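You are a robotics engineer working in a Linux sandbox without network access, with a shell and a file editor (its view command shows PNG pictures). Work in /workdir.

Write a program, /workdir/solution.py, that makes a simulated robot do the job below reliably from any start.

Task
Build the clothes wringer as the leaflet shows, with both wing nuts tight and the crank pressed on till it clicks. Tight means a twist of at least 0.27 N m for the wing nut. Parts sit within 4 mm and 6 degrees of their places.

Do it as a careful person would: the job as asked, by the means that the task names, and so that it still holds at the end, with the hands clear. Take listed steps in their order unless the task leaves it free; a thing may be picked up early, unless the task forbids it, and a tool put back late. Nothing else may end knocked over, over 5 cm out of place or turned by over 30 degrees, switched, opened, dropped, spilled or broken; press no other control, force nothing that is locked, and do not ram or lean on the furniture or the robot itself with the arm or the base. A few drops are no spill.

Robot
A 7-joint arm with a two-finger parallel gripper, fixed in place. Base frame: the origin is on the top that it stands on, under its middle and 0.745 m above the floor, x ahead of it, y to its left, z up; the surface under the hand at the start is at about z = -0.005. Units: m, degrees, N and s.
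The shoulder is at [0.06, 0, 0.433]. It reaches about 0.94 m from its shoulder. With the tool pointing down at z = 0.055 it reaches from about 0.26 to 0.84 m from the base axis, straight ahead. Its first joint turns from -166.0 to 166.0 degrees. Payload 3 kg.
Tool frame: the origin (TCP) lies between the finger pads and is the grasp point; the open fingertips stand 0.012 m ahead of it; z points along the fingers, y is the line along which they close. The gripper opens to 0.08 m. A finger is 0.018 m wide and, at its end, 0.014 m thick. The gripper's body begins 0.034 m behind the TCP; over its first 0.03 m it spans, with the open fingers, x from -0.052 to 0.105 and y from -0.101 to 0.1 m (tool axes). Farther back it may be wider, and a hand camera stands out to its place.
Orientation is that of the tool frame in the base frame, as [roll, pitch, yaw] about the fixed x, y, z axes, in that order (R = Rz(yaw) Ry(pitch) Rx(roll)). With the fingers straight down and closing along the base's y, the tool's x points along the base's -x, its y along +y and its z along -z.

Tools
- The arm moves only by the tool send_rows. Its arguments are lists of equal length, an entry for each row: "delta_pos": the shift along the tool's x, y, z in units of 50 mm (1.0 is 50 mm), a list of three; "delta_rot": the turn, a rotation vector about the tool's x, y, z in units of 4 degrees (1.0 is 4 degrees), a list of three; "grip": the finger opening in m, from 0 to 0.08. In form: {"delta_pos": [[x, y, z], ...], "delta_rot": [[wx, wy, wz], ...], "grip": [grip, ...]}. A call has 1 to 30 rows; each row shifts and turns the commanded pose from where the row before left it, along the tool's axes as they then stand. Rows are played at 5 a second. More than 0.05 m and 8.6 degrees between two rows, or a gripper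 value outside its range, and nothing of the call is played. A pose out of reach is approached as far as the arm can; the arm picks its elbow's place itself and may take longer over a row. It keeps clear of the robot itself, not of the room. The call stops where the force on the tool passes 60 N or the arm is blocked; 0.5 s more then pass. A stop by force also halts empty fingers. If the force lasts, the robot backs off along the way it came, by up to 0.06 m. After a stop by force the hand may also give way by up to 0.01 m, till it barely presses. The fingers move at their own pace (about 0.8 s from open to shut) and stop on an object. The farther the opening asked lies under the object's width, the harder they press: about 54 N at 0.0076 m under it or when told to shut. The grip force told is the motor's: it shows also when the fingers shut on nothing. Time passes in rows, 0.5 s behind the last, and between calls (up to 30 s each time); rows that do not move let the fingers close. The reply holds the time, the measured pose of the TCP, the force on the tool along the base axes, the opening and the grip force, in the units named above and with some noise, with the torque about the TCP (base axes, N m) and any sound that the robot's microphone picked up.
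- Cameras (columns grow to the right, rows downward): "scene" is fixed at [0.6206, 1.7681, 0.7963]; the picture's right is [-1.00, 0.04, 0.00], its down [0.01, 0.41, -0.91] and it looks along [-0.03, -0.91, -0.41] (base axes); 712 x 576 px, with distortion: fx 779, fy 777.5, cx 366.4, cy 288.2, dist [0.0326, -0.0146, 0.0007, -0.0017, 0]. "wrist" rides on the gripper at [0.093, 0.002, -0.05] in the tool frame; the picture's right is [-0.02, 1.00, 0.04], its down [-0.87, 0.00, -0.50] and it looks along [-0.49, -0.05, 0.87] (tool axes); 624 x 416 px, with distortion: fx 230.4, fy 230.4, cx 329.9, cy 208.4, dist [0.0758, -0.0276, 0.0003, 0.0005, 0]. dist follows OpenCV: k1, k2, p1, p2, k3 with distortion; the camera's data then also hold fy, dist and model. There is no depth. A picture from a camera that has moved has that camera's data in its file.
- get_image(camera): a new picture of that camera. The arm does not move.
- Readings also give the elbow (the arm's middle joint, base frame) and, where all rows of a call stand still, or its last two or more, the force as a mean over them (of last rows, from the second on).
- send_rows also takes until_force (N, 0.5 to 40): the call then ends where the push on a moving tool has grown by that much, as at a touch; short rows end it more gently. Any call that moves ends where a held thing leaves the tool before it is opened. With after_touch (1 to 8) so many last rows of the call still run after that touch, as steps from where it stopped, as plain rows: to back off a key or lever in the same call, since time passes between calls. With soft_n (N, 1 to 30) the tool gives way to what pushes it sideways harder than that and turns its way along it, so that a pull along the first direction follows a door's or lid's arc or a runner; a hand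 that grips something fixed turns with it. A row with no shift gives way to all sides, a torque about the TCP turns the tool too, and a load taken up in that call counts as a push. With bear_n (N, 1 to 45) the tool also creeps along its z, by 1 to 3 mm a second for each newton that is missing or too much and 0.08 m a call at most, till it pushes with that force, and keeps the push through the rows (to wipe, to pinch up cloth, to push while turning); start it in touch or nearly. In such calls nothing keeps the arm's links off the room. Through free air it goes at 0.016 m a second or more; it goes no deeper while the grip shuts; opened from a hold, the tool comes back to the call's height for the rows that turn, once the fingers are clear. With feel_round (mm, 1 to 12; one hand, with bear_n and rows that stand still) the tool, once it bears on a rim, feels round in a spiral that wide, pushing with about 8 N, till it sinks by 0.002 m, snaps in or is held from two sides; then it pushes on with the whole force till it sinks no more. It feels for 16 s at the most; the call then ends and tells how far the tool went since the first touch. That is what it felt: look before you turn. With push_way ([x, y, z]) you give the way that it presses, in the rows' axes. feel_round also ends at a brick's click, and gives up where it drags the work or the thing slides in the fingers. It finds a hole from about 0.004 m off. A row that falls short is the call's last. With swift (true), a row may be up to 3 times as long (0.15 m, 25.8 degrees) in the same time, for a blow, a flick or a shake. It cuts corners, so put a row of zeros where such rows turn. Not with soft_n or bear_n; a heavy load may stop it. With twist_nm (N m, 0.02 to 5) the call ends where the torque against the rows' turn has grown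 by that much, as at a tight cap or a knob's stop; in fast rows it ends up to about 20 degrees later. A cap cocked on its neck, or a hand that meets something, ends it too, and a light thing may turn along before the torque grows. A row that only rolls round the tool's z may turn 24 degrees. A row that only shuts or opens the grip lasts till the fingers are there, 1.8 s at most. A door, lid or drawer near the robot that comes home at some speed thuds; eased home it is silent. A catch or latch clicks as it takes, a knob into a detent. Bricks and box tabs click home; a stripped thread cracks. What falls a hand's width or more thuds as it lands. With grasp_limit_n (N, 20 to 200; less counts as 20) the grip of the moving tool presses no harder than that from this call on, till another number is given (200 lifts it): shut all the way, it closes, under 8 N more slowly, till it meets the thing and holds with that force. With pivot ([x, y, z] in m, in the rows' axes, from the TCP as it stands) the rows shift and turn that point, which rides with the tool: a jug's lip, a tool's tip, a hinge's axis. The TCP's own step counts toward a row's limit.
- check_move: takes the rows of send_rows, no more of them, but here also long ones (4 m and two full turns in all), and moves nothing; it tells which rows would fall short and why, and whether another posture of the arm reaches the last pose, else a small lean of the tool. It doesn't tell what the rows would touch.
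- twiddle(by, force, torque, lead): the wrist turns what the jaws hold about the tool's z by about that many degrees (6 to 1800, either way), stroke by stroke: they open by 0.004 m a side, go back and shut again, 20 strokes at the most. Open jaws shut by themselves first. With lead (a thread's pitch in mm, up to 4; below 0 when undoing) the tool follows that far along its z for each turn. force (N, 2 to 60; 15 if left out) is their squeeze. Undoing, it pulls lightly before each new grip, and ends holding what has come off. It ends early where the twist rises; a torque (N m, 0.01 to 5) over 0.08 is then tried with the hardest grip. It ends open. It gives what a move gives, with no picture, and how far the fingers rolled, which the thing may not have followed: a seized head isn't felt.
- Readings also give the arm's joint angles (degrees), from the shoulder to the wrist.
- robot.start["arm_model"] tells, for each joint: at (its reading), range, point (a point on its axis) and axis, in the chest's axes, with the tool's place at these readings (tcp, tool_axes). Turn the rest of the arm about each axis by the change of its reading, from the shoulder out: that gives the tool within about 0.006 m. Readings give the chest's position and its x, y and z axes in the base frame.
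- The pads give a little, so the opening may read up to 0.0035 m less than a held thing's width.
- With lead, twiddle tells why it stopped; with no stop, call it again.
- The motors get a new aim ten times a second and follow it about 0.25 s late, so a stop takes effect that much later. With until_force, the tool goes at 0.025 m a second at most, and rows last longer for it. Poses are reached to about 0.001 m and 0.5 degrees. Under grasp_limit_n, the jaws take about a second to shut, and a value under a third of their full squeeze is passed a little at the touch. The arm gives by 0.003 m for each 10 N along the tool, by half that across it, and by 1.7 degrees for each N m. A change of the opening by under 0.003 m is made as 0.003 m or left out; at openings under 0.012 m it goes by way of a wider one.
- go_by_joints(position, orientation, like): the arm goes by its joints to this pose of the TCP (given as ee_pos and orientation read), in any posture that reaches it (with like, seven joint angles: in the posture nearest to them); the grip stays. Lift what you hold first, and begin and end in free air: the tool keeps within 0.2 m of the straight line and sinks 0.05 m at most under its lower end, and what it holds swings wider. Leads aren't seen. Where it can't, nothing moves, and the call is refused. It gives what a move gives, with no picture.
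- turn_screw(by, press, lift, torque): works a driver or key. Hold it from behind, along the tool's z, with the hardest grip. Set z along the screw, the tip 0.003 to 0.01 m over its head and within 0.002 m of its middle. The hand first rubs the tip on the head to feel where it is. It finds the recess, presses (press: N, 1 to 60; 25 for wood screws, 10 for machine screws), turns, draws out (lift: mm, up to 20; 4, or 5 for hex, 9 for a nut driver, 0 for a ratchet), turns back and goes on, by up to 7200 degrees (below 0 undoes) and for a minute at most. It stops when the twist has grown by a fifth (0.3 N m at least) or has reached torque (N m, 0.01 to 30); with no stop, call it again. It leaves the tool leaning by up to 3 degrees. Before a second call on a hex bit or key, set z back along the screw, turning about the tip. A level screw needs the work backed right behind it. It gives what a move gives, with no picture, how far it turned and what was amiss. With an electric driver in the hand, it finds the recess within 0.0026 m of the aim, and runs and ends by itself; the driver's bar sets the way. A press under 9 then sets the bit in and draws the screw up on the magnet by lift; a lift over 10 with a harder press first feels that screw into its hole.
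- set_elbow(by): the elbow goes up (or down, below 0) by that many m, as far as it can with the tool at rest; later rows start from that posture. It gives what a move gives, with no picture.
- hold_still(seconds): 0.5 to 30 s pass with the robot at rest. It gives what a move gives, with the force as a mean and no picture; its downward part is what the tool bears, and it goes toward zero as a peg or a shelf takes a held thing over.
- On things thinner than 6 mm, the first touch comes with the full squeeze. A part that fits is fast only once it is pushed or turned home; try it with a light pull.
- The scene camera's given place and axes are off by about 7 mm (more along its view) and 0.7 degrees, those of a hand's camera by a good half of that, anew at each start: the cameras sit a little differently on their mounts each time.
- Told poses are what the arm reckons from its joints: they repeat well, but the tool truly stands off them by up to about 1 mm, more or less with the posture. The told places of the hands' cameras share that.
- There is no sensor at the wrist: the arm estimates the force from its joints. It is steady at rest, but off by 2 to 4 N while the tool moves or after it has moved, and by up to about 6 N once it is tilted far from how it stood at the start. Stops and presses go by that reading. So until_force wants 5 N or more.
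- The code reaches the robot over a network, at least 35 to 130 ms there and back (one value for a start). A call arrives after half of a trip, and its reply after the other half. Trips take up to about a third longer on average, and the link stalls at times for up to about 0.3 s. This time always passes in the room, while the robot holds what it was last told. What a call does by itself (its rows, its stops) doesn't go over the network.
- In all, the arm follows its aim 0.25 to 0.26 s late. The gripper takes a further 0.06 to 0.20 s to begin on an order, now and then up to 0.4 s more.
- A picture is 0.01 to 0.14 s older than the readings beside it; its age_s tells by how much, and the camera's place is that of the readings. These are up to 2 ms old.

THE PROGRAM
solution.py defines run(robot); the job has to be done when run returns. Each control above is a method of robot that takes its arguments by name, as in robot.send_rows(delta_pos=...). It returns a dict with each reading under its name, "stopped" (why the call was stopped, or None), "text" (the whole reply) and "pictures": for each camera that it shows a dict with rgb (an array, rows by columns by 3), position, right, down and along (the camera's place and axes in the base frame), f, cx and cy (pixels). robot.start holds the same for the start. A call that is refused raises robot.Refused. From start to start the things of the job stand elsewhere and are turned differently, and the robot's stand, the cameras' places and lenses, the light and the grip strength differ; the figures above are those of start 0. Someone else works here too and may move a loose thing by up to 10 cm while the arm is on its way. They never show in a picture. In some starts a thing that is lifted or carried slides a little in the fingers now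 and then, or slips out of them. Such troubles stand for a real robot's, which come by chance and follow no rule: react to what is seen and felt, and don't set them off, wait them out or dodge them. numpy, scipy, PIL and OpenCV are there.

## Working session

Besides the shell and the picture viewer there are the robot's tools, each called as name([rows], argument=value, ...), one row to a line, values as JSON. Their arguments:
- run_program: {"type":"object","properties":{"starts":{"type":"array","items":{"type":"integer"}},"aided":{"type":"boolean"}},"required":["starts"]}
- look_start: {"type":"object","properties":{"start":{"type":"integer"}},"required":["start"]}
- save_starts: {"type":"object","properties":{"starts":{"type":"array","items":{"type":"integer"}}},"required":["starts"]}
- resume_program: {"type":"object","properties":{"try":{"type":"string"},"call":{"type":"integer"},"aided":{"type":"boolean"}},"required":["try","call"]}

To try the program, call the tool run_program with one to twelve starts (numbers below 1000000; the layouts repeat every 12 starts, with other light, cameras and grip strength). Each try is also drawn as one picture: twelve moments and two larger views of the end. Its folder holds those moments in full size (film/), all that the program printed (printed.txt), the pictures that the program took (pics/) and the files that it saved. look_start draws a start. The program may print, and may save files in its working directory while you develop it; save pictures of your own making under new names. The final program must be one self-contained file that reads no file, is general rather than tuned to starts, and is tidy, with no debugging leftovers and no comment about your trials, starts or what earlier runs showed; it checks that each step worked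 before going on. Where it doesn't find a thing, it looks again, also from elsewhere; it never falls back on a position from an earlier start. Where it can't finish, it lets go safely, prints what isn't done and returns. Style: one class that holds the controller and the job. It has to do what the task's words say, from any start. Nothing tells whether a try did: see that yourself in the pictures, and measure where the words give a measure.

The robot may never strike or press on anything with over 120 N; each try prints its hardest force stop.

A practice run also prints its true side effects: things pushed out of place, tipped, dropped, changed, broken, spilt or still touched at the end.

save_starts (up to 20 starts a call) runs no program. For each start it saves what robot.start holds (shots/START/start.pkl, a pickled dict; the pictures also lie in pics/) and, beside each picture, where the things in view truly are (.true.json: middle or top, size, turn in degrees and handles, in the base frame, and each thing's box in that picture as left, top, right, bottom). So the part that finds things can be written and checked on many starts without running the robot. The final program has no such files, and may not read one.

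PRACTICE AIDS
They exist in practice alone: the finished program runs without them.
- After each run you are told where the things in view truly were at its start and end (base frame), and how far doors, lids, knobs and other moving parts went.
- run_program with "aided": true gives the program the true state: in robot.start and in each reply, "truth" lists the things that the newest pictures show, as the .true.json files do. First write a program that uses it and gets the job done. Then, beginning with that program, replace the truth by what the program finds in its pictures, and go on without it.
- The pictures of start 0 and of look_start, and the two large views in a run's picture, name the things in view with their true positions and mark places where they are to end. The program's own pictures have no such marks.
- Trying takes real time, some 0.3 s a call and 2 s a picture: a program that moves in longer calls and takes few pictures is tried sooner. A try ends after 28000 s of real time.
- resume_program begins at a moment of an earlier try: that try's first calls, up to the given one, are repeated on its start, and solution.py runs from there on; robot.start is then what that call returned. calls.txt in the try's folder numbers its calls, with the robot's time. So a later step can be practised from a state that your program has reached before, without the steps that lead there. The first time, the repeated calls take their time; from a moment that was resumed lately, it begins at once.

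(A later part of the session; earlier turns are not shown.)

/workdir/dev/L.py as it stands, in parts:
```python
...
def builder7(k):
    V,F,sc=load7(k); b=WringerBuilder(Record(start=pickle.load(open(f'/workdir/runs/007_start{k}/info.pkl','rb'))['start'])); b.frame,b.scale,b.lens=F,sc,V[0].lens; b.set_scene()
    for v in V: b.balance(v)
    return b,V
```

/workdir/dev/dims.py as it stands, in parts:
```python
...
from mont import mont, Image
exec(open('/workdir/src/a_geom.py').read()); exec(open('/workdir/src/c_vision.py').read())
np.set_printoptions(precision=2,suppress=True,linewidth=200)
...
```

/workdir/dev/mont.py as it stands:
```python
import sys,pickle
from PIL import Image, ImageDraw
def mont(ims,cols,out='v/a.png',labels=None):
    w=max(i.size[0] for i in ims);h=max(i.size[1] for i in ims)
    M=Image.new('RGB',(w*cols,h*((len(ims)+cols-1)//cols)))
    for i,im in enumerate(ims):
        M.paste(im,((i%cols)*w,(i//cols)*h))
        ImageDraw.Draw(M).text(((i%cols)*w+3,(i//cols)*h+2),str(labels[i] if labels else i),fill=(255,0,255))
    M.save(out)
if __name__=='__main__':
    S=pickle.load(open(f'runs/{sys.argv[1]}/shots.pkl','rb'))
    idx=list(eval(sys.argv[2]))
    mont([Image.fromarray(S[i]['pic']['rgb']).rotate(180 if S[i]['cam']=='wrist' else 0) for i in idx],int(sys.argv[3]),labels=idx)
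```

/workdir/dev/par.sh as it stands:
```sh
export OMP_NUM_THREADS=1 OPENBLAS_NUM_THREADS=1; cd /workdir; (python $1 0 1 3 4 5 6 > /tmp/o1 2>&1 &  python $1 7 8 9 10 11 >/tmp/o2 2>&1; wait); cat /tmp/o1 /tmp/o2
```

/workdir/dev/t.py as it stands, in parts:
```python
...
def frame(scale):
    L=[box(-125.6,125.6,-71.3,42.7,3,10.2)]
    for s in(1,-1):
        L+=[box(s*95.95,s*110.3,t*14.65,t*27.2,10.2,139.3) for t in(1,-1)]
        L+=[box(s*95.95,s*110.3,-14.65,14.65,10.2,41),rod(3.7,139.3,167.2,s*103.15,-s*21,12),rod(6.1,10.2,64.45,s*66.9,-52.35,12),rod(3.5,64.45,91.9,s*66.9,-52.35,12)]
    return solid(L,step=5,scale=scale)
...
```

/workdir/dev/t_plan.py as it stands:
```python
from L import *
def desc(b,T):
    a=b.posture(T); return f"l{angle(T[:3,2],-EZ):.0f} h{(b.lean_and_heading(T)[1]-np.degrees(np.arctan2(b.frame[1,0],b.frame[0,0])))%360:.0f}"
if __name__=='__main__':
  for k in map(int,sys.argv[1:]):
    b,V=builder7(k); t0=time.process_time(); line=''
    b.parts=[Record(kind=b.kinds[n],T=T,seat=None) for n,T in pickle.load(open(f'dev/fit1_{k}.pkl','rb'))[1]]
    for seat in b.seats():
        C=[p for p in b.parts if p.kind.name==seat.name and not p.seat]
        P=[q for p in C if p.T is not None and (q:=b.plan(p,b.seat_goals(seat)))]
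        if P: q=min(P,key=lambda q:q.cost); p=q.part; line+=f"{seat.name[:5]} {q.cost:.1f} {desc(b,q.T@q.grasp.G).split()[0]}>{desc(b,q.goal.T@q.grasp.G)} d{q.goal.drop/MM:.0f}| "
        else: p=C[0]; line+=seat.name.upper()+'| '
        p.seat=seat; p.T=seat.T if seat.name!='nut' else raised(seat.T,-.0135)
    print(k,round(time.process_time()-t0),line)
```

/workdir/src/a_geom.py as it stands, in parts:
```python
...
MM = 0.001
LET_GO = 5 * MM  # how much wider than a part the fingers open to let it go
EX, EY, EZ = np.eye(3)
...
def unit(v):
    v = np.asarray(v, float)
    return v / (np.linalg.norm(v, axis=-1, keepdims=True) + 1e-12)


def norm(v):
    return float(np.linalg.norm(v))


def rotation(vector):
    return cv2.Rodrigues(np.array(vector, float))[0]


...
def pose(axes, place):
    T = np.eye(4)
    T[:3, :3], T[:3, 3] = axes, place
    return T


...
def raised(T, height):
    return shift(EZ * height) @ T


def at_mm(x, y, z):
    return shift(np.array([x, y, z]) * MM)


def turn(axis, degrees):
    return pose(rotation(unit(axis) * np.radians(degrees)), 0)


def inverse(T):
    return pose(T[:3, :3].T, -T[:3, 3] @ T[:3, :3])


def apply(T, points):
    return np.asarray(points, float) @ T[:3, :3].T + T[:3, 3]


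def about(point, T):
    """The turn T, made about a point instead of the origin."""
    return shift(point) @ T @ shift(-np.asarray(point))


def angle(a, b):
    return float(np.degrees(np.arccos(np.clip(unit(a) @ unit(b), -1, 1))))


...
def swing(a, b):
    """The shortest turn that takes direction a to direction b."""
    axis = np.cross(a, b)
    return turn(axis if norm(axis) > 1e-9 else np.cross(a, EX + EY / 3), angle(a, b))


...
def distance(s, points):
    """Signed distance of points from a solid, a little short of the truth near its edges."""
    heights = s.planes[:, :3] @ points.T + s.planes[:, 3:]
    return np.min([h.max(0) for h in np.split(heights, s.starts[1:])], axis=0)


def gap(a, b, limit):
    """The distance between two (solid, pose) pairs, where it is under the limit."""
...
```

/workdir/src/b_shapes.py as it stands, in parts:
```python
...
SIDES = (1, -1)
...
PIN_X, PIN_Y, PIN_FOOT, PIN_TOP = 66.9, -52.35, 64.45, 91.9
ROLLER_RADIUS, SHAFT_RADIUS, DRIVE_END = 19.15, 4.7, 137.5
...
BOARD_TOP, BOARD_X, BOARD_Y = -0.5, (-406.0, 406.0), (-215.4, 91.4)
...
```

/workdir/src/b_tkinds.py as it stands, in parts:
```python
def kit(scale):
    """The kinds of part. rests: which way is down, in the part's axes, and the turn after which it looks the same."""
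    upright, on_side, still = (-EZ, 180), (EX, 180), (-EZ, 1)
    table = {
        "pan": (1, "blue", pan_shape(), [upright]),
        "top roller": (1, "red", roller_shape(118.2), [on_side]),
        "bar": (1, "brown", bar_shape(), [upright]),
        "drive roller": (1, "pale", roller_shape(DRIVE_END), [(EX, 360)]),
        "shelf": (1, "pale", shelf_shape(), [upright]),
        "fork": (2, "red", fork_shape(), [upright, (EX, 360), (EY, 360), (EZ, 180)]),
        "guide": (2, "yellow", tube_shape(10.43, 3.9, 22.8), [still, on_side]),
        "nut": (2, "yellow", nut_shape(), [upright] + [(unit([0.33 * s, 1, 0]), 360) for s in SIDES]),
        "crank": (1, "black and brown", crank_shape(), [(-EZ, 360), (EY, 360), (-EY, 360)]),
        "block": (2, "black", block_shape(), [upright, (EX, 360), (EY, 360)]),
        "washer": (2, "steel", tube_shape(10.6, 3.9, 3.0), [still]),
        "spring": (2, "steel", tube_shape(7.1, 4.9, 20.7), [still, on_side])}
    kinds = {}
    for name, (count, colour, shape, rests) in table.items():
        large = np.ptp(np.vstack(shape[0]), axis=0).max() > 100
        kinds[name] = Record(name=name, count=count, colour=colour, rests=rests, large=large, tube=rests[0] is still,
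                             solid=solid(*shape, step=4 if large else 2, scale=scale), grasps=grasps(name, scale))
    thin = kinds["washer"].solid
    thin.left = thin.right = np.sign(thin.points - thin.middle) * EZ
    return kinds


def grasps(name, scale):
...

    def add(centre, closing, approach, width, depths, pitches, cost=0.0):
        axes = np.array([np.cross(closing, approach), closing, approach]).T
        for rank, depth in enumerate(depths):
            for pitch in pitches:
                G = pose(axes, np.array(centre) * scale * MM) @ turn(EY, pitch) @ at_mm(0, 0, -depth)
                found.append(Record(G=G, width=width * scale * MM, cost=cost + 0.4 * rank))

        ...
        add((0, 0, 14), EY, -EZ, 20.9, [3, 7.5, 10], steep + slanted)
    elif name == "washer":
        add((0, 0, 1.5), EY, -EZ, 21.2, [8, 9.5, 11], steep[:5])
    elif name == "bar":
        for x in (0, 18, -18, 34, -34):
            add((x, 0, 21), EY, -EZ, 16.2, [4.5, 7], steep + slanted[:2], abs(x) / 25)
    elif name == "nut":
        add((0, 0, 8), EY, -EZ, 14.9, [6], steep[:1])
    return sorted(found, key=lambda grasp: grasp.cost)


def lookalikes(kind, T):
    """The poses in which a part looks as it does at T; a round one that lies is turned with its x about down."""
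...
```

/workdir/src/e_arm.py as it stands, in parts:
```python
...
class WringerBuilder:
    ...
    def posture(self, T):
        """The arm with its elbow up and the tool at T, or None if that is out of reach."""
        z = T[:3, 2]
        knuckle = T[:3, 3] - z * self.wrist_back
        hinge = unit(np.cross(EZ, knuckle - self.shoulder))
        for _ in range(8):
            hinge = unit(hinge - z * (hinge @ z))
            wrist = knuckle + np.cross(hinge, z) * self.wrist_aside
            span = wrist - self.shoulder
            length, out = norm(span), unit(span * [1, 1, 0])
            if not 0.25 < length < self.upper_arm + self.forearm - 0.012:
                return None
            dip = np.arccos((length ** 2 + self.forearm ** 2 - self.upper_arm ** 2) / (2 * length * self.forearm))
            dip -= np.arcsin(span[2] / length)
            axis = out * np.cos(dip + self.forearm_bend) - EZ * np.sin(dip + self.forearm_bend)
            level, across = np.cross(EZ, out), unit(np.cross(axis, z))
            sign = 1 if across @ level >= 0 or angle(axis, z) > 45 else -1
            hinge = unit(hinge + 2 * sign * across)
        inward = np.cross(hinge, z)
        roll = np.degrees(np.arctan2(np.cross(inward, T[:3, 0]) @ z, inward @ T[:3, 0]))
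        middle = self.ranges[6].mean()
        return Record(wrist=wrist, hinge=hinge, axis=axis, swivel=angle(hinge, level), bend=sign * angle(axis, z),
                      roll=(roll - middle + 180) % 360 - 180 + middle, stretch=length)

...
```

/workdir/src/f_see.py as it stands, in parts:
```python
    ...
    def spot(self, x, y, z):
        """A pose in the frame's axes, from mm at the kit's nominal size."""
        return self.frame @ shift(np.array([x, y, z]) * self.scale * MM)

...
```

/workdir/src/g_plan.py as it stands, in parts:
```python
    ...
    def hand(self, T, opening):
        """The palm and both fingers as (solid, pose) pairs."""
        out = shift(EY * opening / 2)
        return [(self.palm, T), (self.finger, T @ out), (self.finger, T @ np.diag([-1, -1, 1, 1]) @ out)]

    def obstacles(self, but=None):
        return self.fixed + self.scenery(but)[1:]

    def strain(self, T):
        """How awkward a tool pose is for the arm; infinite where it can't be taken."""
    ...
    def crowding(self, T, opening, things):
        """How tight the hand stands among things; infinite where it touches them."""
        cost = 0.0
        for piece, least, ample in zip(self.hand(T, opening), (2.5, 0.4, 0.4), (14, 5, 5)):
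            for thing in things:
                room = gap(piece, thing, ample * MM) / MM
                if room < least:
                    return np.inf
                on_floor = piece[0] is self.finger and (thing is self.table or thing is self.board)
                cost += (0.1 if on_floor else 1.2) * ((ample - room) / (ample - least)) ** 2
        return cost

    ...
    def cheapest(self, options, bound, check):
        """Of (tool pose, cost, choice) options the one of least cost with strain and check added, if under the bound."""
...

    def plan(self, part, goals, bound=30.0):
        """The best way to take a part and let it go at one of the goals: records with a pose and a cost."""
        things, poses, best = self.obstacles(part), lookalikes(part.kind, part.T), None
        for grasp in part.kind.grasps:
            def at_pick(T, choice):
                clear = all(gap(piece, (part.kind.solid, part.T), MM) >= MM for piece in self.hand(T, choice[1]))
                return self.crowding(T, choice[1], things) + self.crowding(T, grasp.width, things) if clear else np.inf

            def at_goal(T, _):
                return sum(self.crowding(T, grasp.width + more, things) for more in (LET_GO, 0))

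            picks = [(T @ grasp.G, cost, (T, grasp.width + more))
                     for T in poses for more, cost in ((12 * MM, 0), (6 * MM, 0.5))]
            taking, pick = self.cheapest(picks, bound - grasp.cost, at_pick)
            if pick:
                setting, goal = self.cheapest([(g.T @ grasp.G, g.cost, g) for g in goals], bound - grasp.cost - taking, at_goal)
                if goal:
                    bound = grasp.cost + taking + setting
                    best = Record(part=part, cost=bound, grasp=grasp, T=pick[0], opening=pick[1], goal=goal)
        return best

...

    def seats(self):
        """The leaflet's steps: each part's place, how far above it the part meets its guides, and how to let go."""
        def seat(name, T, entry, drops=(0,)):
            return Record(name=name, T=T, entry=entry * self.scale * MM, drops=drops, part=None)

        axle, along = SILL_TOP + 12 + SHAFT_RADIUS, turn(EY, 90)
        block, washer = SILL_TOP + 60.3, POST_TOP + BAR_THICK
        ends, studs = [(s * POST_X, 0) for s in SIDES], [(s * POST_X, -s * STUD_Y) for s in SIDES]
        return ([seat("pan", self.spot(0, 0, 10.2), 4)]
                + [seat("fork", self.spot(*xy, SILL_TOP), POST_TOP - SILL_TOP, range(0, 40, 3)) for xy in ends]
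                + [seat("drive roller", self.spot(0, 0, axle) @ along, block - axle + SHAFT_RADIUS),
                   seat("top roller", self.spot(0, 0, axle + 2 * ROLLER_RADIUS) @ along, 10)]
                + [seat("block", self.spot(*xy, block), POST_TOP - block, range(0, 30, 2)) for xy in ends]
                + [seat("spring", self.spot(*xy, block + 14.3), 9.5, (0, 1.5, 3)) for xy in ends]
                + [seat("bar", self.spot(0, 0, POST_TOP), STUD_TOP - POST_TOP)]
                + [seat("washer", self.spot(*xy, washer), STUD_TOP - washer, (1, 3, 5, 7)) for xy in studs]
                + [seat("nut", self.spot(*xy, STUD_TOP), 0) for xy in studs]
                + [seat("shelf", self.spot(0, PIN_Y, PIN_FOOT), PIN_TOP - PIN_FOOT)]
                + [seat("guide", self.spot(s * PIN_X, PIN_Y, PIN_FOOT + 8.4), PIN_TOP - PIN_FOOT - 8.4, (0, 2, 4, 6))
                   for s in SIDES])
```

```bash
cd /workdir; python - <<'EOF'
import re
p='src/a_geom.py'; s=open(p).read()
s=s.replace('''    return v / (np.linalg.norm(v, axis=-1, keepdims=True) + 1e-12)
''','''    return v / (np.sqrt((v * v).sum(-1, keepdims=True)) + 1e-12)
''')
s=s.replace('''def rotation(''','''def cross(a, b):
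    return np.array([a[1] * b[2] - a[2] * b[1], a[2] * b[0] - a[0] * b[2], a[0] * b[1] - a[1] * b[0]])


def rotation(''')
s=s.replace("return float(np.degrees(np.arccos(np.clip(unit(a) @ unit(b), -1, 1))))","return float(np.degrees(np.arctan2(norm(cross(a, b)), a @ b)))").replace("axis = np.cross(a, b)","axis = cross(a, b)").replace("np.cross(a, EX + EY / 3)","cross(a, EX + EY / 3)")
open(p,'w').write(s)
p='src/e_arm.py'; s=open(p).read(); s=s.replace('np.cross','cross').replace("self.forearm - 0.012","self.forearm - 0.01"); open(p,'w').write(s)

p='src/b_tkinds.py'; s=open(p).read()
a=s.index('    def add(centre'); b=s.index('    return sorted(found')
s=s[:a]+'''    def add(centre, closing, approach, width, depths, pitches, cost=0.0, roll=0.0):
        axes = np.array([cross(closing, approach), closing, approach]).T
        for rank, depth in enumerate(depths):
            for pitch in pitches:
                G = pose(axes, np.array(centre) * scale * MM) @ turn(EX, roll) @ turn(EY, pitch) @ at_mm(0, 0, -depth)
                found.append(Record(G=G, width=width * scale * MM, cost=cost + 0.4 * rank, depth=depth * MM, roll=roll))

    steep, slanted = (0, 8, -8, 16, -16, 24, -24, 31, -31), (38, -38, 45, -45, 52, -52, 60, -60)
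    if name == "pan":
        for x in (0, 16, -16, 24, -24, 32, -32):
            add((x, 0, 13), EY, -EZ, 53.6, [4], steep[:5], abs(x) / 50)
    elif "roller" in name:
        for z in (0, 14, -14, 26, -26):
            for side in SIDES:
                add((0, 0, z), side * EY, EX, 2 * ROLLER_RADIUS, [3], steep, abs(z) / 50)
    elif name == "fork":
        for y in (0, 11, -11):
            add((0, y, 54), EX, -EZ, 23.6, [4, 7], steep, abs(y) / 40)
        add((0, 0, 48), EX, -EZ, 23.6, [4], slanted, 0.5)
        add((0, 0, 48), EY, -EZ, 39.6, [4, 6], slanted, 1)
    elif name == "block":
        for y in (0, 6, -6, 11, -11):
            add((0, y, 9), EX, -EZ, 23.6, [5, 8], steep if y else steep + slanted, abs(y) / 40)
        add((0, 0, 8), EY, -EZ, 39.6, [5, 7], steep + slanted, 3)
    elif name == "spring":
        add((0, 0, 14), EY, -EZ, 15, [4, 7, 10, 12], steep + slanted)
    elif name == "guide":
        add((0, 0, 14), EY, -EZ, 20.9, [3, 7.5, 10], steep + slanted)
    elif name == "washer":
        add((0, 0, 1.5), EY, -EZ, 21.2, [8, 9.5, 11], steep[:3])
    elif name == "bar":
        for x in (0, 18, -18, 34, -34):
            for roll in (0, 10, -10, 20, -20, 30, -30):
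                add((x, 0, 22), EY, -EZ, 16.2 + abs(roll) / 10, [5.5, 9], steep[:1] + steep[3:], abs(x) / 25 + abs(roll) / 4, roll)
    elif name == "nut":
        add((0, 0, 8), EY, -EZ, 14.9, [6], [0])
        add((0, 0, 14), EX, -EZ, 37.7, [5], [0], 1)
        for pitch in (52, -52, 45, -45, 38, -38, 64, -64, 70, -70):
            slope = np.radians(90 - abs(pitch))
            for side in SIDES:
                add((0, 0, 12), unit([1, 0.33 * side, 0]), -EZ, 36.7, [12 - (6.7 - 8.7 * np.sin(slope)) / np.cos(slope)], [pitch], 2)
    elif name == "shelf":
        for x in (0, 20, -20):
            add((x, 0, 4.2), EY, -EZ, 34.3, [9], steep[:5], abs(x) / 25)
    elif name == "crank":
        for side in SIDES:
            add((0, 0, 12), side * EY, -EZ, 19.4, [3, 6], slanted)
            for way in SIDES:
                add((17.8, 0, 18), side * EX, way * EY, 55, [6, 8], steep + slanted, 1)
                add((37, 0, 36), side * EX, way * EY, 16.7, [6, 8], steep + slanted, 4)
'''+s[b:]
open(p,'w').write(s)

p='src/g_plan.py'; s=open(p).read()
s=s.replace("(2.5, 0.4, 0.4), (14, 5, 5)","(2.5, 0.4, 0.4), (10, 4, 4)")
a=s.index('    def plan(self'); b=s.index('    def seats(self')
s=s[:a]+'''    def best_goal(self, part, grasp, goals, bound=30.0):
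        """The cost and the goal, of those that goals(grasp) gives, where a part held like this is best let go."""
        things = self.obstacles(part)
        return self.cheapest([(goal.T @ grasp.G, goal.cost, goal) for goal in goals(grasp)], bound,
                             lambda T, _: sum(self.crowding(T, grasp.width + more, things) for more in (LET_GO, 0)) / 2)

    def plan(self, part, goals, bound=30.0):
        """The best way to take a part and let it go at one of the goals, or None."""
        things, poses, best = self.obstacles(part), lookalikes(part.kind, part.T), None
        for grasp in part.kind.grasps:
            def at_pick(T, choice):
                if any(gap(piece, (part.kind.solid, part.T), MM) < MM for piece in self.hand(T, choice[1])):
                    return np.inf
                return self.crowding(T, choice[1], things) + self.crowding(T, grasp.width, things)

            picks = [(T @ grasp.G, cost, (T, grasp.width + more))
                     for T in poses for more, cost in ((12 * MM, 0), (6 * MM, 0.5))]
            taking, pick = self.cheapest(picks, bound - grasp.cost, at_pick)
            if pick:
                setting, goal = self.best_goal(part, grasp, goals, bound - grasp.cost - taking)
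                if goal:
                    bound = grasp.cost + taking + setting
                    best = Record(part=part, cost=bound, grasp=grasp, T=pick[0], opening=pick[1], goal=goal)
        return best

    def seat_goals(self, seat):
        """Where a part may be let go for a seat: in it, or a little above, from where it slides home."""
        goals = [Record(T=about(raised(T, drop * MM)[:3, 3], turn(self.frame[:3, 0], tilt)) @ raised(T, drop * MM),
                        seat=seat, drop=drop * MM, cost=(drop + tilt) / 6)
                 for T in lookalikes(self.kinds[seat.name], seat.T) for drop in seat.drops for tilt in seat.tilts]
        return lambda grasp: goals

    def parking_goals(self, part):
        """Free places on the board where a part can be stood upright, to be taken again in another way."""
        s, things, places = part.kind.solid, self.obstacles(part)[2:], []
        for x in range(-340, 380, 30):
            for y in range(-165, 50, 30):
                T = self.spot(x, y, BOARD_TOP)
                room = min(distance(other, apply(inverse(P) @ T, [EZ * 5 * MM]))[0] for other, P in things)
                places.append((8 * max(0, 1 - room / 0.08) ** 2 + 2 * abs(norm(T[:3, 3]) - 0.6) + norm((T - part.T)[:3, 3]), T))
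        chosen = []
        for cost, T in sorted(places, key=lambda place: place[0]):
            if len(chosen) < 4 and all(norm((T - other)[:3, 3]) > 0.07 for _, other in chosen):
                chosen.append((cost, T))
        stands = [(cost, P) for cost, T in chosen for heading in range(0, 360, 30)
                  if all(gap((s, P := T @ turn(EZ, heading)), thing, 0.012) >= 0.012 for thing in things)]

        def goals(grasp):
            found, axis = [], cross(grasp.G[:3, 2], -EZ)
            for tilt in (0, 8, 16, 24)[:1 if part.kind.large or norm(axis) < 0.5 else 2 if s.half[2] > 0.02 else 4]:
                lean = turn(axis, tilt)
                lean = raised(lean, 0.5 * MM - apply(lean, s.corners)[:, 2].min())
                found += [Record(T=T @ lean, seat=None, drop=0.0, cost=cost + tilt / 10) for cost, T in stands]
            return found
        return goals

'''+s[b:]
s=s.replace('''        def seat(name, T, entry, drops=(0,)):
            return Record(name=name, T=T, entry=entry * self.scale * MM, drops=drops, part=None)''','''        def seat(name, T, entry, drops=(0,), tilts=(0,), out=EZ):
            return Record(name=name, T=T, entry=entry * self.scale * MM, drops=drops, tilts=tilts, out=out)''')
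s=s.replace("PIN_TOP - PIN_FOOT)]","PIN_TOP - PIN_FOOT, (22,), range(24, 42, 2))]")
s=s.replace('''                   for s in SIDES])''','''                   for s in SIDES]
                + [seat("crank", self.spot(DRIVE_END - 14, 0, axle) @ along, 14, tilts=range(-90, 91, 10), out=self.frame[:3, 0])])''').replace("cost=(drop + tilt) / 6","cost=drop / 6 + abs(tilt) / 20")
open(p,'w').write(s)
p='dev/t_plan.py'; s=open(p).read()
s=s.replace("        if P: q=min","        if not P: line+='PARK '; P=[q for p in C if p.T is not None and (q:=b.plan(p,b.parking_goals(p)))]\n        if P: q=min").replace("d{q.goal.drop/MM:.0f}| ","d{q.goal.drop/MM:.0f} w{q.grasp.width/MM:.0f} r{q.grasp.roll:.0f} t{angle(q.goal.T[:3,2],EZ):.0f}| ")
s=s.replace("print(k,round(time.process_time()-t0),line)","print(k,round(time.process_time()-t0),'|'.join(x.replace(' r0','').replace(' t0','').replace(' d0','') for x in line.split('|') if x[1:5] not in ('driv','top ','spri','wash','guid')))")
open(p,'w').write(s)
EOF
sh dev/par.sh dev/t_plan.py
```

```text
0 29 pan 2.3 l8>l8 h180 w54| fork 8.5 l24>l24 h270 d39 w24| fork 5.2 l24>l24 h270 d12 w24| block 6.8 l24>l24 h270 d24 w24| PARK block 7.9 l20>l29 h240 w40 t16| PARK BAR| PARK NUT| PARK NUT| shelf 7.6 l1>l36 h0 d22 w34 t36| PARK CRANK| 
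1 22 pan 1.8 l9>l8 h180 w52| fork 5.7 l16>l16 h90 d18 w23| fork 4.0 l24>l24 h270 d12 w23| block 5.7 l16>l16 h90 d8 w23| block 4.7 l16>l16 h270 d12 w23| bar 3.3 l31>l31 h0 w16| PARK NUT| PARK NUT| shelf 6.9 l2>l34 h360 d22 w33 t34| PARK GUIDE| PARK CRANK| 
3 27 PARK pan 1.7 l2>l0 h330 w54| fork 9.7 l8>l8 h270 d39 w24| PARK fork 3.3 l38>l38 h240 w40| block 6.4 l31>l31 h270 d24 w24| block 4.0 l24>l24 h270 d10 w24| PARK BAR| PARK NUT| PARK NUT| shelf 7.4 l16>l43 h174 d22 w35 t40| PARK CRANK| 
4 31 pan 2.4 l8>l8 h180 w56| fork 8.7 l8>l8 h270 d33 w25| fork 4.5 l24>l24 h270 d15 w25| block 4.1 l0>l0 h270 d12 w25| block 4.3 l31>l31 h270 d10 w25| PARK BAR| nut 4.1 l26>l64 h252 w38| PARK NUT| PARK SHELF| crank 9.0 l38>l52 h180 w57 t90| 
5 28 pan 1.5 l8>l8 h180 w53| fork 7.2 l0>l0 h270 d24 w23| fork 3.6 l8>l8 h270 d9 w23| block 4.0 l0>l0 h270 d12 w23| block 3.9 l16>l16 h270 d10 w23| bar 1.4 l1>l0 h0 w16| nut 1.3 l0>l0 h270 w37| PARK NUT| shelf 7.2 l1>l36 h180 d22 w34 t36| PARK crank 4.4 l45>l37 h90 w54 t8| 
6 26 pan 2.3 l8>l8 h180 w55| fork 10.0 l16>l16 h270 d39 w24| fork 5.0 l16>l16 h270 d15 w24| block 5.3 l19>l8 h270 d18 w24| PARK BLOCK| bar 3.9 l5>l10 h180 w18 r10| PARK NUT| PARK NUT| shelf 7.4 l8>l41 h357 d22 w35 t40| PARK CRANK| 
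7 31 pan 2.4 l9>l8 h180 w52| fork 8.6 l31>l31 h270 d36 w23| PARK FORK| block 6.0 l24>l24 h270 d22 w23| block 4.9 l24>l24 h270 d10 w23| PARK BAR| PARK WASHER| PARK NUT| PARK NUT| shelf 7.5 l8>l39 h357 d22 w33 t38| PARK crank 5.5 l32>l58 h270 w53 t8| 
8 25 pan 1.7 l8>l8 h180 w53| fork 8.3 l16>l16 h270 d39 w23| fork 7.3 l8>l8 h270 d12 w23| block 5.9 l24>l24 h270 d22 w23| block 4.1 l24>l24 h270 d10 w23| bar 3.4 l19>l24 h0 w16| PARK WASHER| PARK NUT| PARK NUT| shelf 6.9 l8>l39 h177 d22 w34 t38| crank 9.0 l38>l52 h180 w54 t90| 
9 28 pan 1.9 l8>l8 h180 w55| fork 5.4 l0>l0 h90 d9 w24| fork 4.8 l24>l24 h270 d15 w24| block 5.6 l8>l8 h270 d18 w24| block 3.3 l24>l24 h270 d10 w24| PARK BAR| nut 4.0 l26>l64 h72 w37| PARK NUT| shelf 8.1 l16>l43 h174 d22 w35 t40| crank 9.1 l38>l52 h180 w56 t90| 
10 30 pan 2.2 l8>l8 h180 w53| fork 7.7 l8>l8 h270 d33 w23| fork 4.1 l24>l24 h270 d12 w23| block 5.4 l16>l16 h270 d22 w23| block 4.1 l24>l24 h270 d10 w23| bar 1.3 l10>l16 h0 w16| PARK NUT| PARK NUT| shelf 7.0 l8>l39 h357 d22 w34 t38| PARK CRANK| 
11 26 pan 1.8 l2>l0 h180 w53| fork 6.9 l0>l0 h270 d24 w23| fork 3.5 l8>l8 h270 d9 w23| block 3.7 l0>l0 h270 d12 w23| PARK BLOCK| PARK BAR| nut 4.2 l26>l64 h72 w36| PARK NUT| shelf 6.8 l8>l39 h177 d22 w34 t38| PARK crank 4.6 l17>l51 h270 w54 t8| 
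```

```bash
cd /workdir; cat >> dev/L.py <<'EOF'
def why(b,T,opening,things):
    a=b.posture(T); r=[]
    if not np.isfinite(b.strain(T)): r.append('reach' if a is None else f'arm(b{a.bend:.0f},s{a.swivel:.0f},r{a.roll:.0f})')
    names=['table','board','frame','rests','robot','back']+[next(p.kind.name for p in b.parts if p.T is t[1]) for t in things[6:]]
    for n,piece,least in zip('PFF',b.hand(T,opening),(2.5,.4,.4)):
        for m,t in zip(names,things):
            g=gap(piece,t,.005)/MM
            if g<least: r.append(f'{n}:{m}{g:.1f}')
    return ','.join(r[:3]) or 'OK'
def whypick(b,p,most=10):
    R=[]
    for g in p.kind.grasps:
        for T in lookalikes(p.kind,p.T):
            H=T@g.G; l=angle(H[:3,2],-EZ)
            if l<60 and (abs(H[2,1])<.3 or p.kind.name in('bar','block','crank')): R.append(f'w{g.width/MM:.0f}l{l*np.sign(H[2,0]):.0f} '+why(b,H,g.width+.006,b.obstacles(p)))
    print(p.kind.name,apply(inverse(b.frame),p.T[:3,3])/MM,'down',-p.T[2,:3],' | '.join(sorted(R,key=len)[:most]))
EOF
cat > /tmp/t.py <<'EOF'
import sys; sys.path.insert(0,'/workdir/dev')
from L import *
for k,names in ((0,['nut','crank']),(1,['nut','crank']),(6,['nut','crank']),(8,['nut'])):
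    b,V=builder7(k); P=[Record(kind=b.kinds[n],T=T,seat=None) for n,T in pickle.load(open(f'dev/fit1_{k}.pkl','rb'))[1]]
    b.parts=[p for p in P if p.kind.name in names]
    for p in b.parts: whypick(b,p,7)
EOF
python /tmp/t.py
```

```text
nut [217.18   5.66   7.  ] down [0.31 0.95 0.  ] w37l45 P:frame-7.8 | w37l26 P:frame-7.8 | w37l20 P:frame-7.8 | w37l-20 P:frame-5.8 | w37l52 P:board2.3,P:frame-7.8 | w37l-26 P:frame-5.8,P:rests0.2 | w37l38 arm(b56,s11,r5),P:frame-7.8
nut [367.93 -28.05   6.91] down [ 0.31  0.95 -0.  ] w37l38 arm(b38,s92,r3) | w37l20 arm(b17,s88,r34) | w37l45 arm(b-43,s97,r-146) | w37l26 arm(b-23,s90,r-149) | w37l-20 arm(b17,s88,r-146) | w37l52 arm(b50,s99,r10),P:board2.3 | w37l-26 arm(b-23,s90,r31),P:nut0.1
crank [ 149.4  -147.54    8.99] down [ 0. -1.  0.] w55l16 OK | w55l24 OK | w55l16 OK | w55l24 OK | w55l31 OK | w55l38 OK | w55l45 OK
nut [328.28 -56.79   7.31] down [-0.    1.   -0.02] 
nut [ 304.99 -152.67    7.11] down [-0.    1.   -0.03] 
crank [176.11 -95.42   8.92] down [ 0. -1.  0.] w53l16 OK | w53l16 OK | w53l24 OK | w53l31 OK | w53l38 OK | w16l16 OK | w16l16 OK
nut [343.21 102.46   3.87] down [-0.23  0.9   0.37] w38l48 F:table-1.2,F:board-10.9 | w38l60 P:table-7.8,F:table-1.0,F:board-10.7 | w38l-60 P:table-40.2,F:table-1.0,F:board-10.7 | w38l-48 P:table-34.1,F:table-1.2,F:board-10.9 | w38l42 arm(b41,s89,r7),F:table-1.3,F:board-11.1 | w38l-42 arm(b41,s89,r-173),P:table-23.2,F:table-1.3
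nut [286.92 -69.18   6.98] down [-0.31  0.95 -0.  ] w38l45 arm(b45,s88,r-9) | w38l38 arm(b38,s89,r-11) | w38l26 arm(b25,s89,r-17) | w38l20 arm(b19,s88,r-22) | w38l-26 arm(b25,s89,r-197) | w38l-20 arm(b19,s88,r-202) | w38l52 arm(b52,s86,r-7),P:board2.4
crank [ 416.99 -143.86    9.73] down [ 0.28 -0.96  0.01] w56l16 F:table-3.8 | w56l18 F:table-4.7 | w56l23 F:table-5.4 | w56l29 F:table-6.2 | w56l35 F:table-6.8 | w56l41 F:table-7.2 | w56l48 F:table-7.5
nut [295.79 -42.15   7.11] down [-0.    1.   -0.01] 
nut [292.46 119.6   -1.13] down [0.1  0.99 0.08] w36l33 F:table-6.6,F:board-1.8 | w36l27 F:table-6.7,F:board-1.8 | w36l44 P:board2.3,F:table-6.6,F:board-1.8 | w36l51 P:board-6.3,F:table-6.6,F:board-1.7 | w36l-27 P:board0.4,F:board-1.8,F:table-6.7 | w36l57 P:table-5.6,P:board-14.9,F:table-6.6 | w36l-33 P:table-1.0,P:board-10.3,F:board-1.8
```

```bash
cd /workdir && wc -l src/*.py dev/*.py && cat src/a_geom.py src/b_shapes.py
```

```text
   177 src/a_geom.py
   119 src/b_shapes.py
    94 src/b_tkinds.py
   223 src/c_vision.py
    80 src/d_find.py
   130 src/e_arm.py
   147 src/f_see.py
   154 src/g_plan.py
    88 dev/L.py
    89 dev/base.py
    54 dev/cal.py
    12 dev/d_bar.py
    21 dev/d_frame.py
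    13 dev/d_hand.py
    16 dev/d_mat.py
    31 dev/d_pad.py
    64 dev/d_parts.py
    14 dev/d_ped.py
    15 dev/devlib.py
    52 dev/dims.py
     7 dev/e1.py
    17 dev/e2.py
    12 dev/ld.py
    13 dev/mont.py
    30 dev/t.py
    18 dev/t_cal.py
    33 dev/t_cal2.py
    10 dev/t_find.py
    12 dev/t_find0.py
    15 dev/t_plan.py
     5 dev/t_stat.py
  1765 total
"""Builds the hand clothes wringer from its kit, step by step as its leaflet shows."""
from types import SimpleNamespace as Record

import cv2
import numpy as np
from scipy import ndimage
from scipy.optimize import least_squares
from scipy.spatial import ConvexHull
from scipy.spatial.transform import Rotation

MM = 0.001
LET_GO = 5 * MM  # how much wider than a part the fingers open to let it go
EX, EY, EZ = np.eye(3)


# ---------------------------------------------------------------- poses

def unit(v):
    v = np.asarray(v, float)
    return v / (np.sqrt((v * v).sum(-1, keepdims=True)) + 1e-12)


def norm(v):
    return float(np.linalg.norm(v))


def cross(a, b):
    return np.array([a[1] * b[2] - a[2] * b[1], a[2] * b[0] - a[0] * b[2], a[0] * b[1] - a[1] * b[0]])


def rotation(vector):
    return cv2.Rodrigues(np.array(vector, float))[0]


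def rotvec(matrix):
    return Rotation.from_matrix(matrix[:3, :3]).as_rotvec()


def pose(axes, place):
    T = np.eye(4)
    T[:3, :3], T[:3, 3] = axes, place
    return T


def shift(vector):
    return pose(np.eye(3), vector)


def raised(T, height):
    return shift(EZ * height) @ T


def at_mm(x, y, z):
    return shift(np.array([x, y, z]) * MM)


def turn(axis, degrees):
    return pose(rotation(unit(axis) * np.radians(degrees)), 0)


def inverse(T):
    return pose(T[:3, :3].T, -T[:3, 3] @ T[:3, :3])


def apply(T, points):
    return np.asarray(points, float) @ T[:3, :3].T + T[:3, 3]


def about(point, T):
    """The turn T, made about a point instead of the origin."""
    return shift(point) @ T @ shift(-np.asarray(point))


def angle(a, b):
    return float(np.degrees(np.arctan2(norm(cross(a, b)), a @ b)))


def turn_between(A, B):
    return float(np.degrees(np.arccos(np.clip((np.sum(A[:3, :3] * B[:3, :3]) - 1) / 2, -1, 1))))


def swing(a, b):
    """The shortest turn that takes direction a to direction b."""
    axis = cross(a, b)
    return turn(axis if norm(axis) > 1e-9 else cross(a, EX + EY / 3), angle(a, b))


# ---------------------------------------------------------------- solids: unions of convex pieces

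def box(x0, x1, y0, y1, z0, z1):
    return np.array([[x, y, z] for x in (x0, x1) for y in (y0, y1) for z in (z0, z1)], float)


def circle(radius, z, x=0.0, y=0.0, sides=20):
    a = (np.arange(sides) + 0.5) * 2 * np.pi / sides
    r = radius * (1 + 2.5 / sides ** 2)
    return np.c_[x + r * np.cos(a), y + r * np.sin(a), np.full(sides, float(z))]


def rod(radius, z0, z1, x=0.0, y=0.0, sides=20):
    return np.vstack([circle(radius, z, x, y, sides) for z in (z0, z1)])


def solid(pieces, holes=(), step=2.5, scale=1.0):
    """A solid from the corners of its pieces and the rims of its holes (mm), with points along its edges."""
    planes, edges, count = [], [], 0
    for corners in pieces:
        hull = ConvexHull(corners)
        faces = hull.equations
        planes.append(faces[np.unique(faces.round(4) + 0.0, axis=0, return_index=True)[1]])
        for f, (triangle, beside) in enumerate(zip(hull.simplices + count, hull.neighbors)):
            for k, g in enumerate(beside):
                if f < g and faces[f, :3] @ faces[g, :3] < 0.9999:
                    edges.append((triangle[k - 1], triangle[k - 2], faces[f, :3], faces[g, :3], False))
        count += len(corners)
    for rim, normal in holes:
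        edges += [(count + k, count + (k + 1) % len(rim), normal, normal, True) for k in range(len(rim))]
        count += len(rim)
    corners = np.vstack(list(pieces) + [rim for rim, _ in holes])
    first, second, left, right, drawn = (np.array(column) for column in zip(*edges))
    counts = np.maximum(1, np.round(np.linalg.norm(corners[second] - corners[first], axis=1) / step)).astype(int)
    edge = np.repeat(np.arange(len(edges)), counts)
    share = np.concatenate([(np.arange(n) + 0.5) / n for n in counts])[:, None]
    size = scale * MM
    a, b = corners[first[edge]] * size, corners[second[edge]] * size
    points, along, left, right = a + (b - a) * share, unit(b - a), left[edge], right[edge]
    s = Record(planes=np.vstack(planes) * [1, 1, 1, size], corners=np.vstack(pieces) * size,
               pieces=[p * size for p in pieces], starts=np.cumsum([0] + [len(p) for p in planes[:-1]]))
    s.middle, s.half = (s.corners.min(0) + s.corners.max(0)) / 2, np.ptp(s.corners, axis=0) / 2
    s.radius = np.linalg.norm(s.corners - s.middle, axis=1).max()
    filled = sum(distance(s, points + 0.2 * MM * (np.cos(t) * left + np.sin(t) * np.cross(along, left))) < 0
                 for t in (np.arange(16) + 0.5) * np.pi / 8)
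    smooth = (np.sum(left * right, 1) > 0.85) & ~drawn[edge]
    keep = drawn[edge] | np.where(smooth, filled <= 8, (filled != 8) & (filled < 15))
    s.points, s.along, s.left, s.right, s.smooth = (v[keep] for v in (points, along, left, right, smooth))
    s.src = (first[edge][keep], second[edge][keep], share[keep])  # DEV
    return s


def distance(s, points):
    """Signed distance of points from a solid, a little short of the truth near its edges."""
    heights = s.planes[:, :3] @ points.T + s.planes[:, 3:]
    return np.min([h.max(0) for h in np.split(heights, s.starts[1:])], axis=0)


def gap(a, b, limit):
    """The distance between two (solid, pose) pairs, where it is under the limit."""
    least = limit
    for (s, S), (t, T) in ((a, b), (b, a)):
        relative = inverse(S) @ T
        if np.any(np.abs(apply(relative, t.middle) - s.middle) > s.half + t.radius + limit):
            return limit
        points = apply(relative, t.points)
        points = points[np.all(np.abs(points - s.middle) < s.half + limit, axis=1)]
        if len(points):
            least = min(least, distance(s, points).min())
    return least


def hidden(s, points, eye, slack=0.3 * MM):
    """Which of the points the solid hides from the eye (all in the solid's axes)."""
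    planes = s.planes.astype(np.float32)
    near = planes[:, :3] @ points.T.astype(np.float32) + (planes[:, 3:] + np.float32(slack))
    far = (planes[:, :3] @ eye + planes[:, 3] + slack).astype(np.float32)[:, None]
    crossing = near / (near - far + np.float32(1e-12))
    enter = np.where(near > 0, np.where(far > 0, 2, crossing), 0)
    leave = np.where((far > 0) & (near <= 0), crossing, 1)
    cuts = s.starts[1:]
    return np.any([a.max(0) < b.min(0) for a, b in zip(np.split(enter, cuts), np.split(leave, cuts))], axis=0)


def edges_seen(s, eye):
    """Indices of the edge points of a solid that show from the eye (in the solid's axes)."""
    sight = eye - s.points
    left, right = np.sum(sight * s.left, 1) > 0, np.sum(sight * s.right, 1) > 0
    index = np.flatnonzero(np.where(s.smooth, left ^ right, left | right))
    return index[~hidden(s, s.points[index], eye)]


# ---------------------------------------------------------------- the kit (mm, at the nominal size)
# The frame's axes: x runs to the crank end, y to the back, z up from the board that it stands on.

SIDES = (1, -1)
POST_X, POST_TOP, SILL_TOP = 103.15, 139.3, 41.0
STUD_Y, STUD_TOP = 21.0, 167.2
PIN_X, PIN_Y, PIN_FOOT, PIN_TOP = 66.9, -52.35, 64.45, 91.9
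ROLLER_RADIUS, SHAFT_RADIUS, DRIVE_END = 19.15, 4.7, 137.5
BAR_THICK = 11.4
BOARD_TOP, BOARD_X, BOARD_Y = -0.5, (-406.0, 406.0), (-215.4, 91.4)
TABLE_TOP = -10.0


def frame_shape():
    pieces = [box(-125.6, 125.6, -71.3, 42.7, 3, 10.2)]
    for s in SIDES:
        pieces += [box(s * 95.95, s * 110.3, t * 14.65, t * 27.2, 10.2, POST_TOP) for t in SIDES]
        pieces += [box(s * 95.95, s * 110.3, -14.65, 14.65, 10.2, SILL_TOP),
                   rod(3.7, POST_TOP, STUD_TOP, s * POST_X, -s * STUD_Y, 12),
                   rod(6.1, 10.2, PIN_FOOT, s * PIN_X, PIN_Y, 12), rod(3.5, PIN_FOOT, PIN_TOP, s * PIN_X, PIN_Y, 12)]
    return pieces, []


def rests_shape():
    """The battens, chocks and pegs on the kit's board."""
    spots = [(-357.7, 9.7, 28.4, 4.9), (-357.7, -133.1, 28.4, 4.9), (109.6, -176.6, 4.7, 20.7), (195.5, -176.6, 4.7, 20.7),
             (193.6, -109.8, 5.5, 9.4), (381.4, -95.7, 3.7, 13.3), (381.4, -171.7, 3.7, 13.3)]
    spots += [(x + s * 21, y, 5, 7) for x in (-195, -273) for y in (-3.5, -120) for s in SIDES]
    return ([box(x - a, x + a, y - b, y + b, BOARD_TOP, 7.4) for x, y, a, b in spots]
            + [rod(3.7, BOARD_TOP, 10.5, 381.4, y, 12) for y in (54, -19.4)]), []


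def pan_shape():
    walls = [box(-91.3, 91.3, s * 24.3, s * 26.8, 0, 20.8) for s in SIDES]
    ends = [box(s * 88.8, s * 91.3, -24.3, 24.3, 0, 20.8) for s in SIDES]
    return walls + ends + [box(-88.8, 88.8, -24.3, 24.3, 0, 2.9)], []


def flanges(height):
    return [box(t * 8.37, t * 11.8, s * 13.65, s * 19.8, 0, height) for s in SIDES for t in SIDES]


def fork_shape():
    prongs = [box(-11.8, 11.8, s * 5.42, s * 13.65, 0, 60.3) for s in SIDES]
    return prongs + flanges(60.3) + [box(-11.8, 11.8, -5.42, 5.42, 0, 12)], []


def roller_shape(end):
    return [rod(ROLLER_RADIUS, -88.2, 88.2, sides=28), rod(SHAFT_RADIUS, 88.2, end, sides=12),
            rod(SHAFT_RADIUS, -118.2, -88.2, sides=12)], []


def block_shape():
    return [box(-11.8, 11.8, -13.65, 13.65, 0, 14.3), rod(3.6, 14.3, 23, sides=12)] + flanges(14.3), []


def tube_shape(radius, bore, height):
    return [rod(radius, 0, height)], [(circle(bore, height, sides=16), EZ), (circle(bore, 0, sides=16), -EZ)]


def bar_shape():
    holes = [(circle(4.0, z, s * POST_X, -s * STUD_Y, 12), n) for s in SIDES for z, n in ((BAR_THICK, EZ), (0, -EZ))]
    handle = np.vstack([box(-46.5, 46.5, -8.1, 8.1, BAR_THICK, 26.5), box(-44.5, 44.5, -6.1, 6.1, 28.4, 28.5)])
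    return [box(-120.5, 120.5, -27.6, 27.6, 0, BAR_THICK), handle], holes


def nut_shape():
    wing = [(6.86, 2.54), (16.82, 8.75), (18.87, 19.9), (11.72, 20.66), (6.86, 12.05)]
    hub, holes = tube_shape(7.46, 4.1, 12.54)
    return hub + [np.array([[s * x, y, z] for x, z in wing for y in (-1.45, 1.45)]) for s in SIDES], holes


def shelf_shape():
    holes = [(circle(4.2, z, s * PIN_X, 0, 12), n) for s in SIDES for z, n in ((8.4, EZ), (0, -EZ))]
    return [box(-87.9, 87.9, -17.15, 17.15, 0, 8.4)], holes


def crank_shape():
    return ([rod(9.7, 0, 18.9), box(6, 44, -6.1, 6.1, 8.6, 18.9), rod(8.37, 18.9, 63.8, 37)],
            [(circle(5, 0, sides=12), -EZ)])


def finger_shape():
    """A shut finger in tool axes: the tip with its pad, the slanted shank and the root."""
    return [box(-8.7, 8.7, 0, 14.5, -6, 12), box(-10.5, 10.5, 12, 26.4, -36, -23),
            np.vstack([box(-8.7, 8.7, 8, 15.5, -6.1, -6), box(-10.5, 10.5, 19, 26.4, -23, -22.9)])], []


def palm_shape(camera_place):
    """The rest of the hand in tool axes: body, the box on its back, the camera with its stalk, and the flange."""
    body = np.vstack([box(-17, 17, -97, 97, -35, -34), box(-20.5, 20.5, -103, 101, -44, -40),
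                      box(-26, 26, -103, 101, -108, -100)])
    camera = np.vstack([apply(shift(place) @ turn(EY, -34), box(-13, 13, -14, 14, -23, 1))
                        for place in ([88, 0, -50], camera_place / MM)])
    stalk = np.vstack([box(28, 29, -5, 5, -102, -90), box(90, 91, -5, 5, -72, -60)])
    return [body, box(-52, -26, -16, 16, -84, -46), camera, stalk, rod(46, -250, -98, sides=10),
            box(-36, 36, -100, 100, -148, -106)], []


def robot_shape():
    """The robot's plinth and trunk in the base frame."""
    return [box(-155, 152, -152, 152, -20, 107), rod(115, 107, 520, 30, 0, 10)], []


def backdrop_shape():
    """The room that the leaflet and the laundry tub take behind the board, in the frame's axes."""
    leaflet = np.vstack([box(-350, 175, 112, 400, -20, -10), box(-350, 175, 260, 400, 269, 270)])
    return [leaflet, box(-750, -330, 105, 400, -20, 110)], []


def pad_marks(opening):
    """Points and directions along the sharp edges of the black finger pads, in tool axes."""
    lines = np.array([[(-8.3, 1.5, -6.0), (-8.3, 7, -6.0)], [(-7, 8.35, -6.0), (7, 8.35, -6.0)],
                      [(8.3, 9.66, -4), (8.3, 9.66, 6)], [(6.7, 2, 10.67), (6.7, 8.5, 10.67)],
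                      [(-8.3, 0.07, -5), (-8.3, 0.07, 1)]]) * MM + EY * opening / 2
    lines = np.vstack([lines, lines * [1, -1, 1]])
    return np.vstack([np.linspace(a, b, 8) for a, b in lines]), np.repeat(unit(lines[:, 1] - lines[:, 0]), 8, 0)
```

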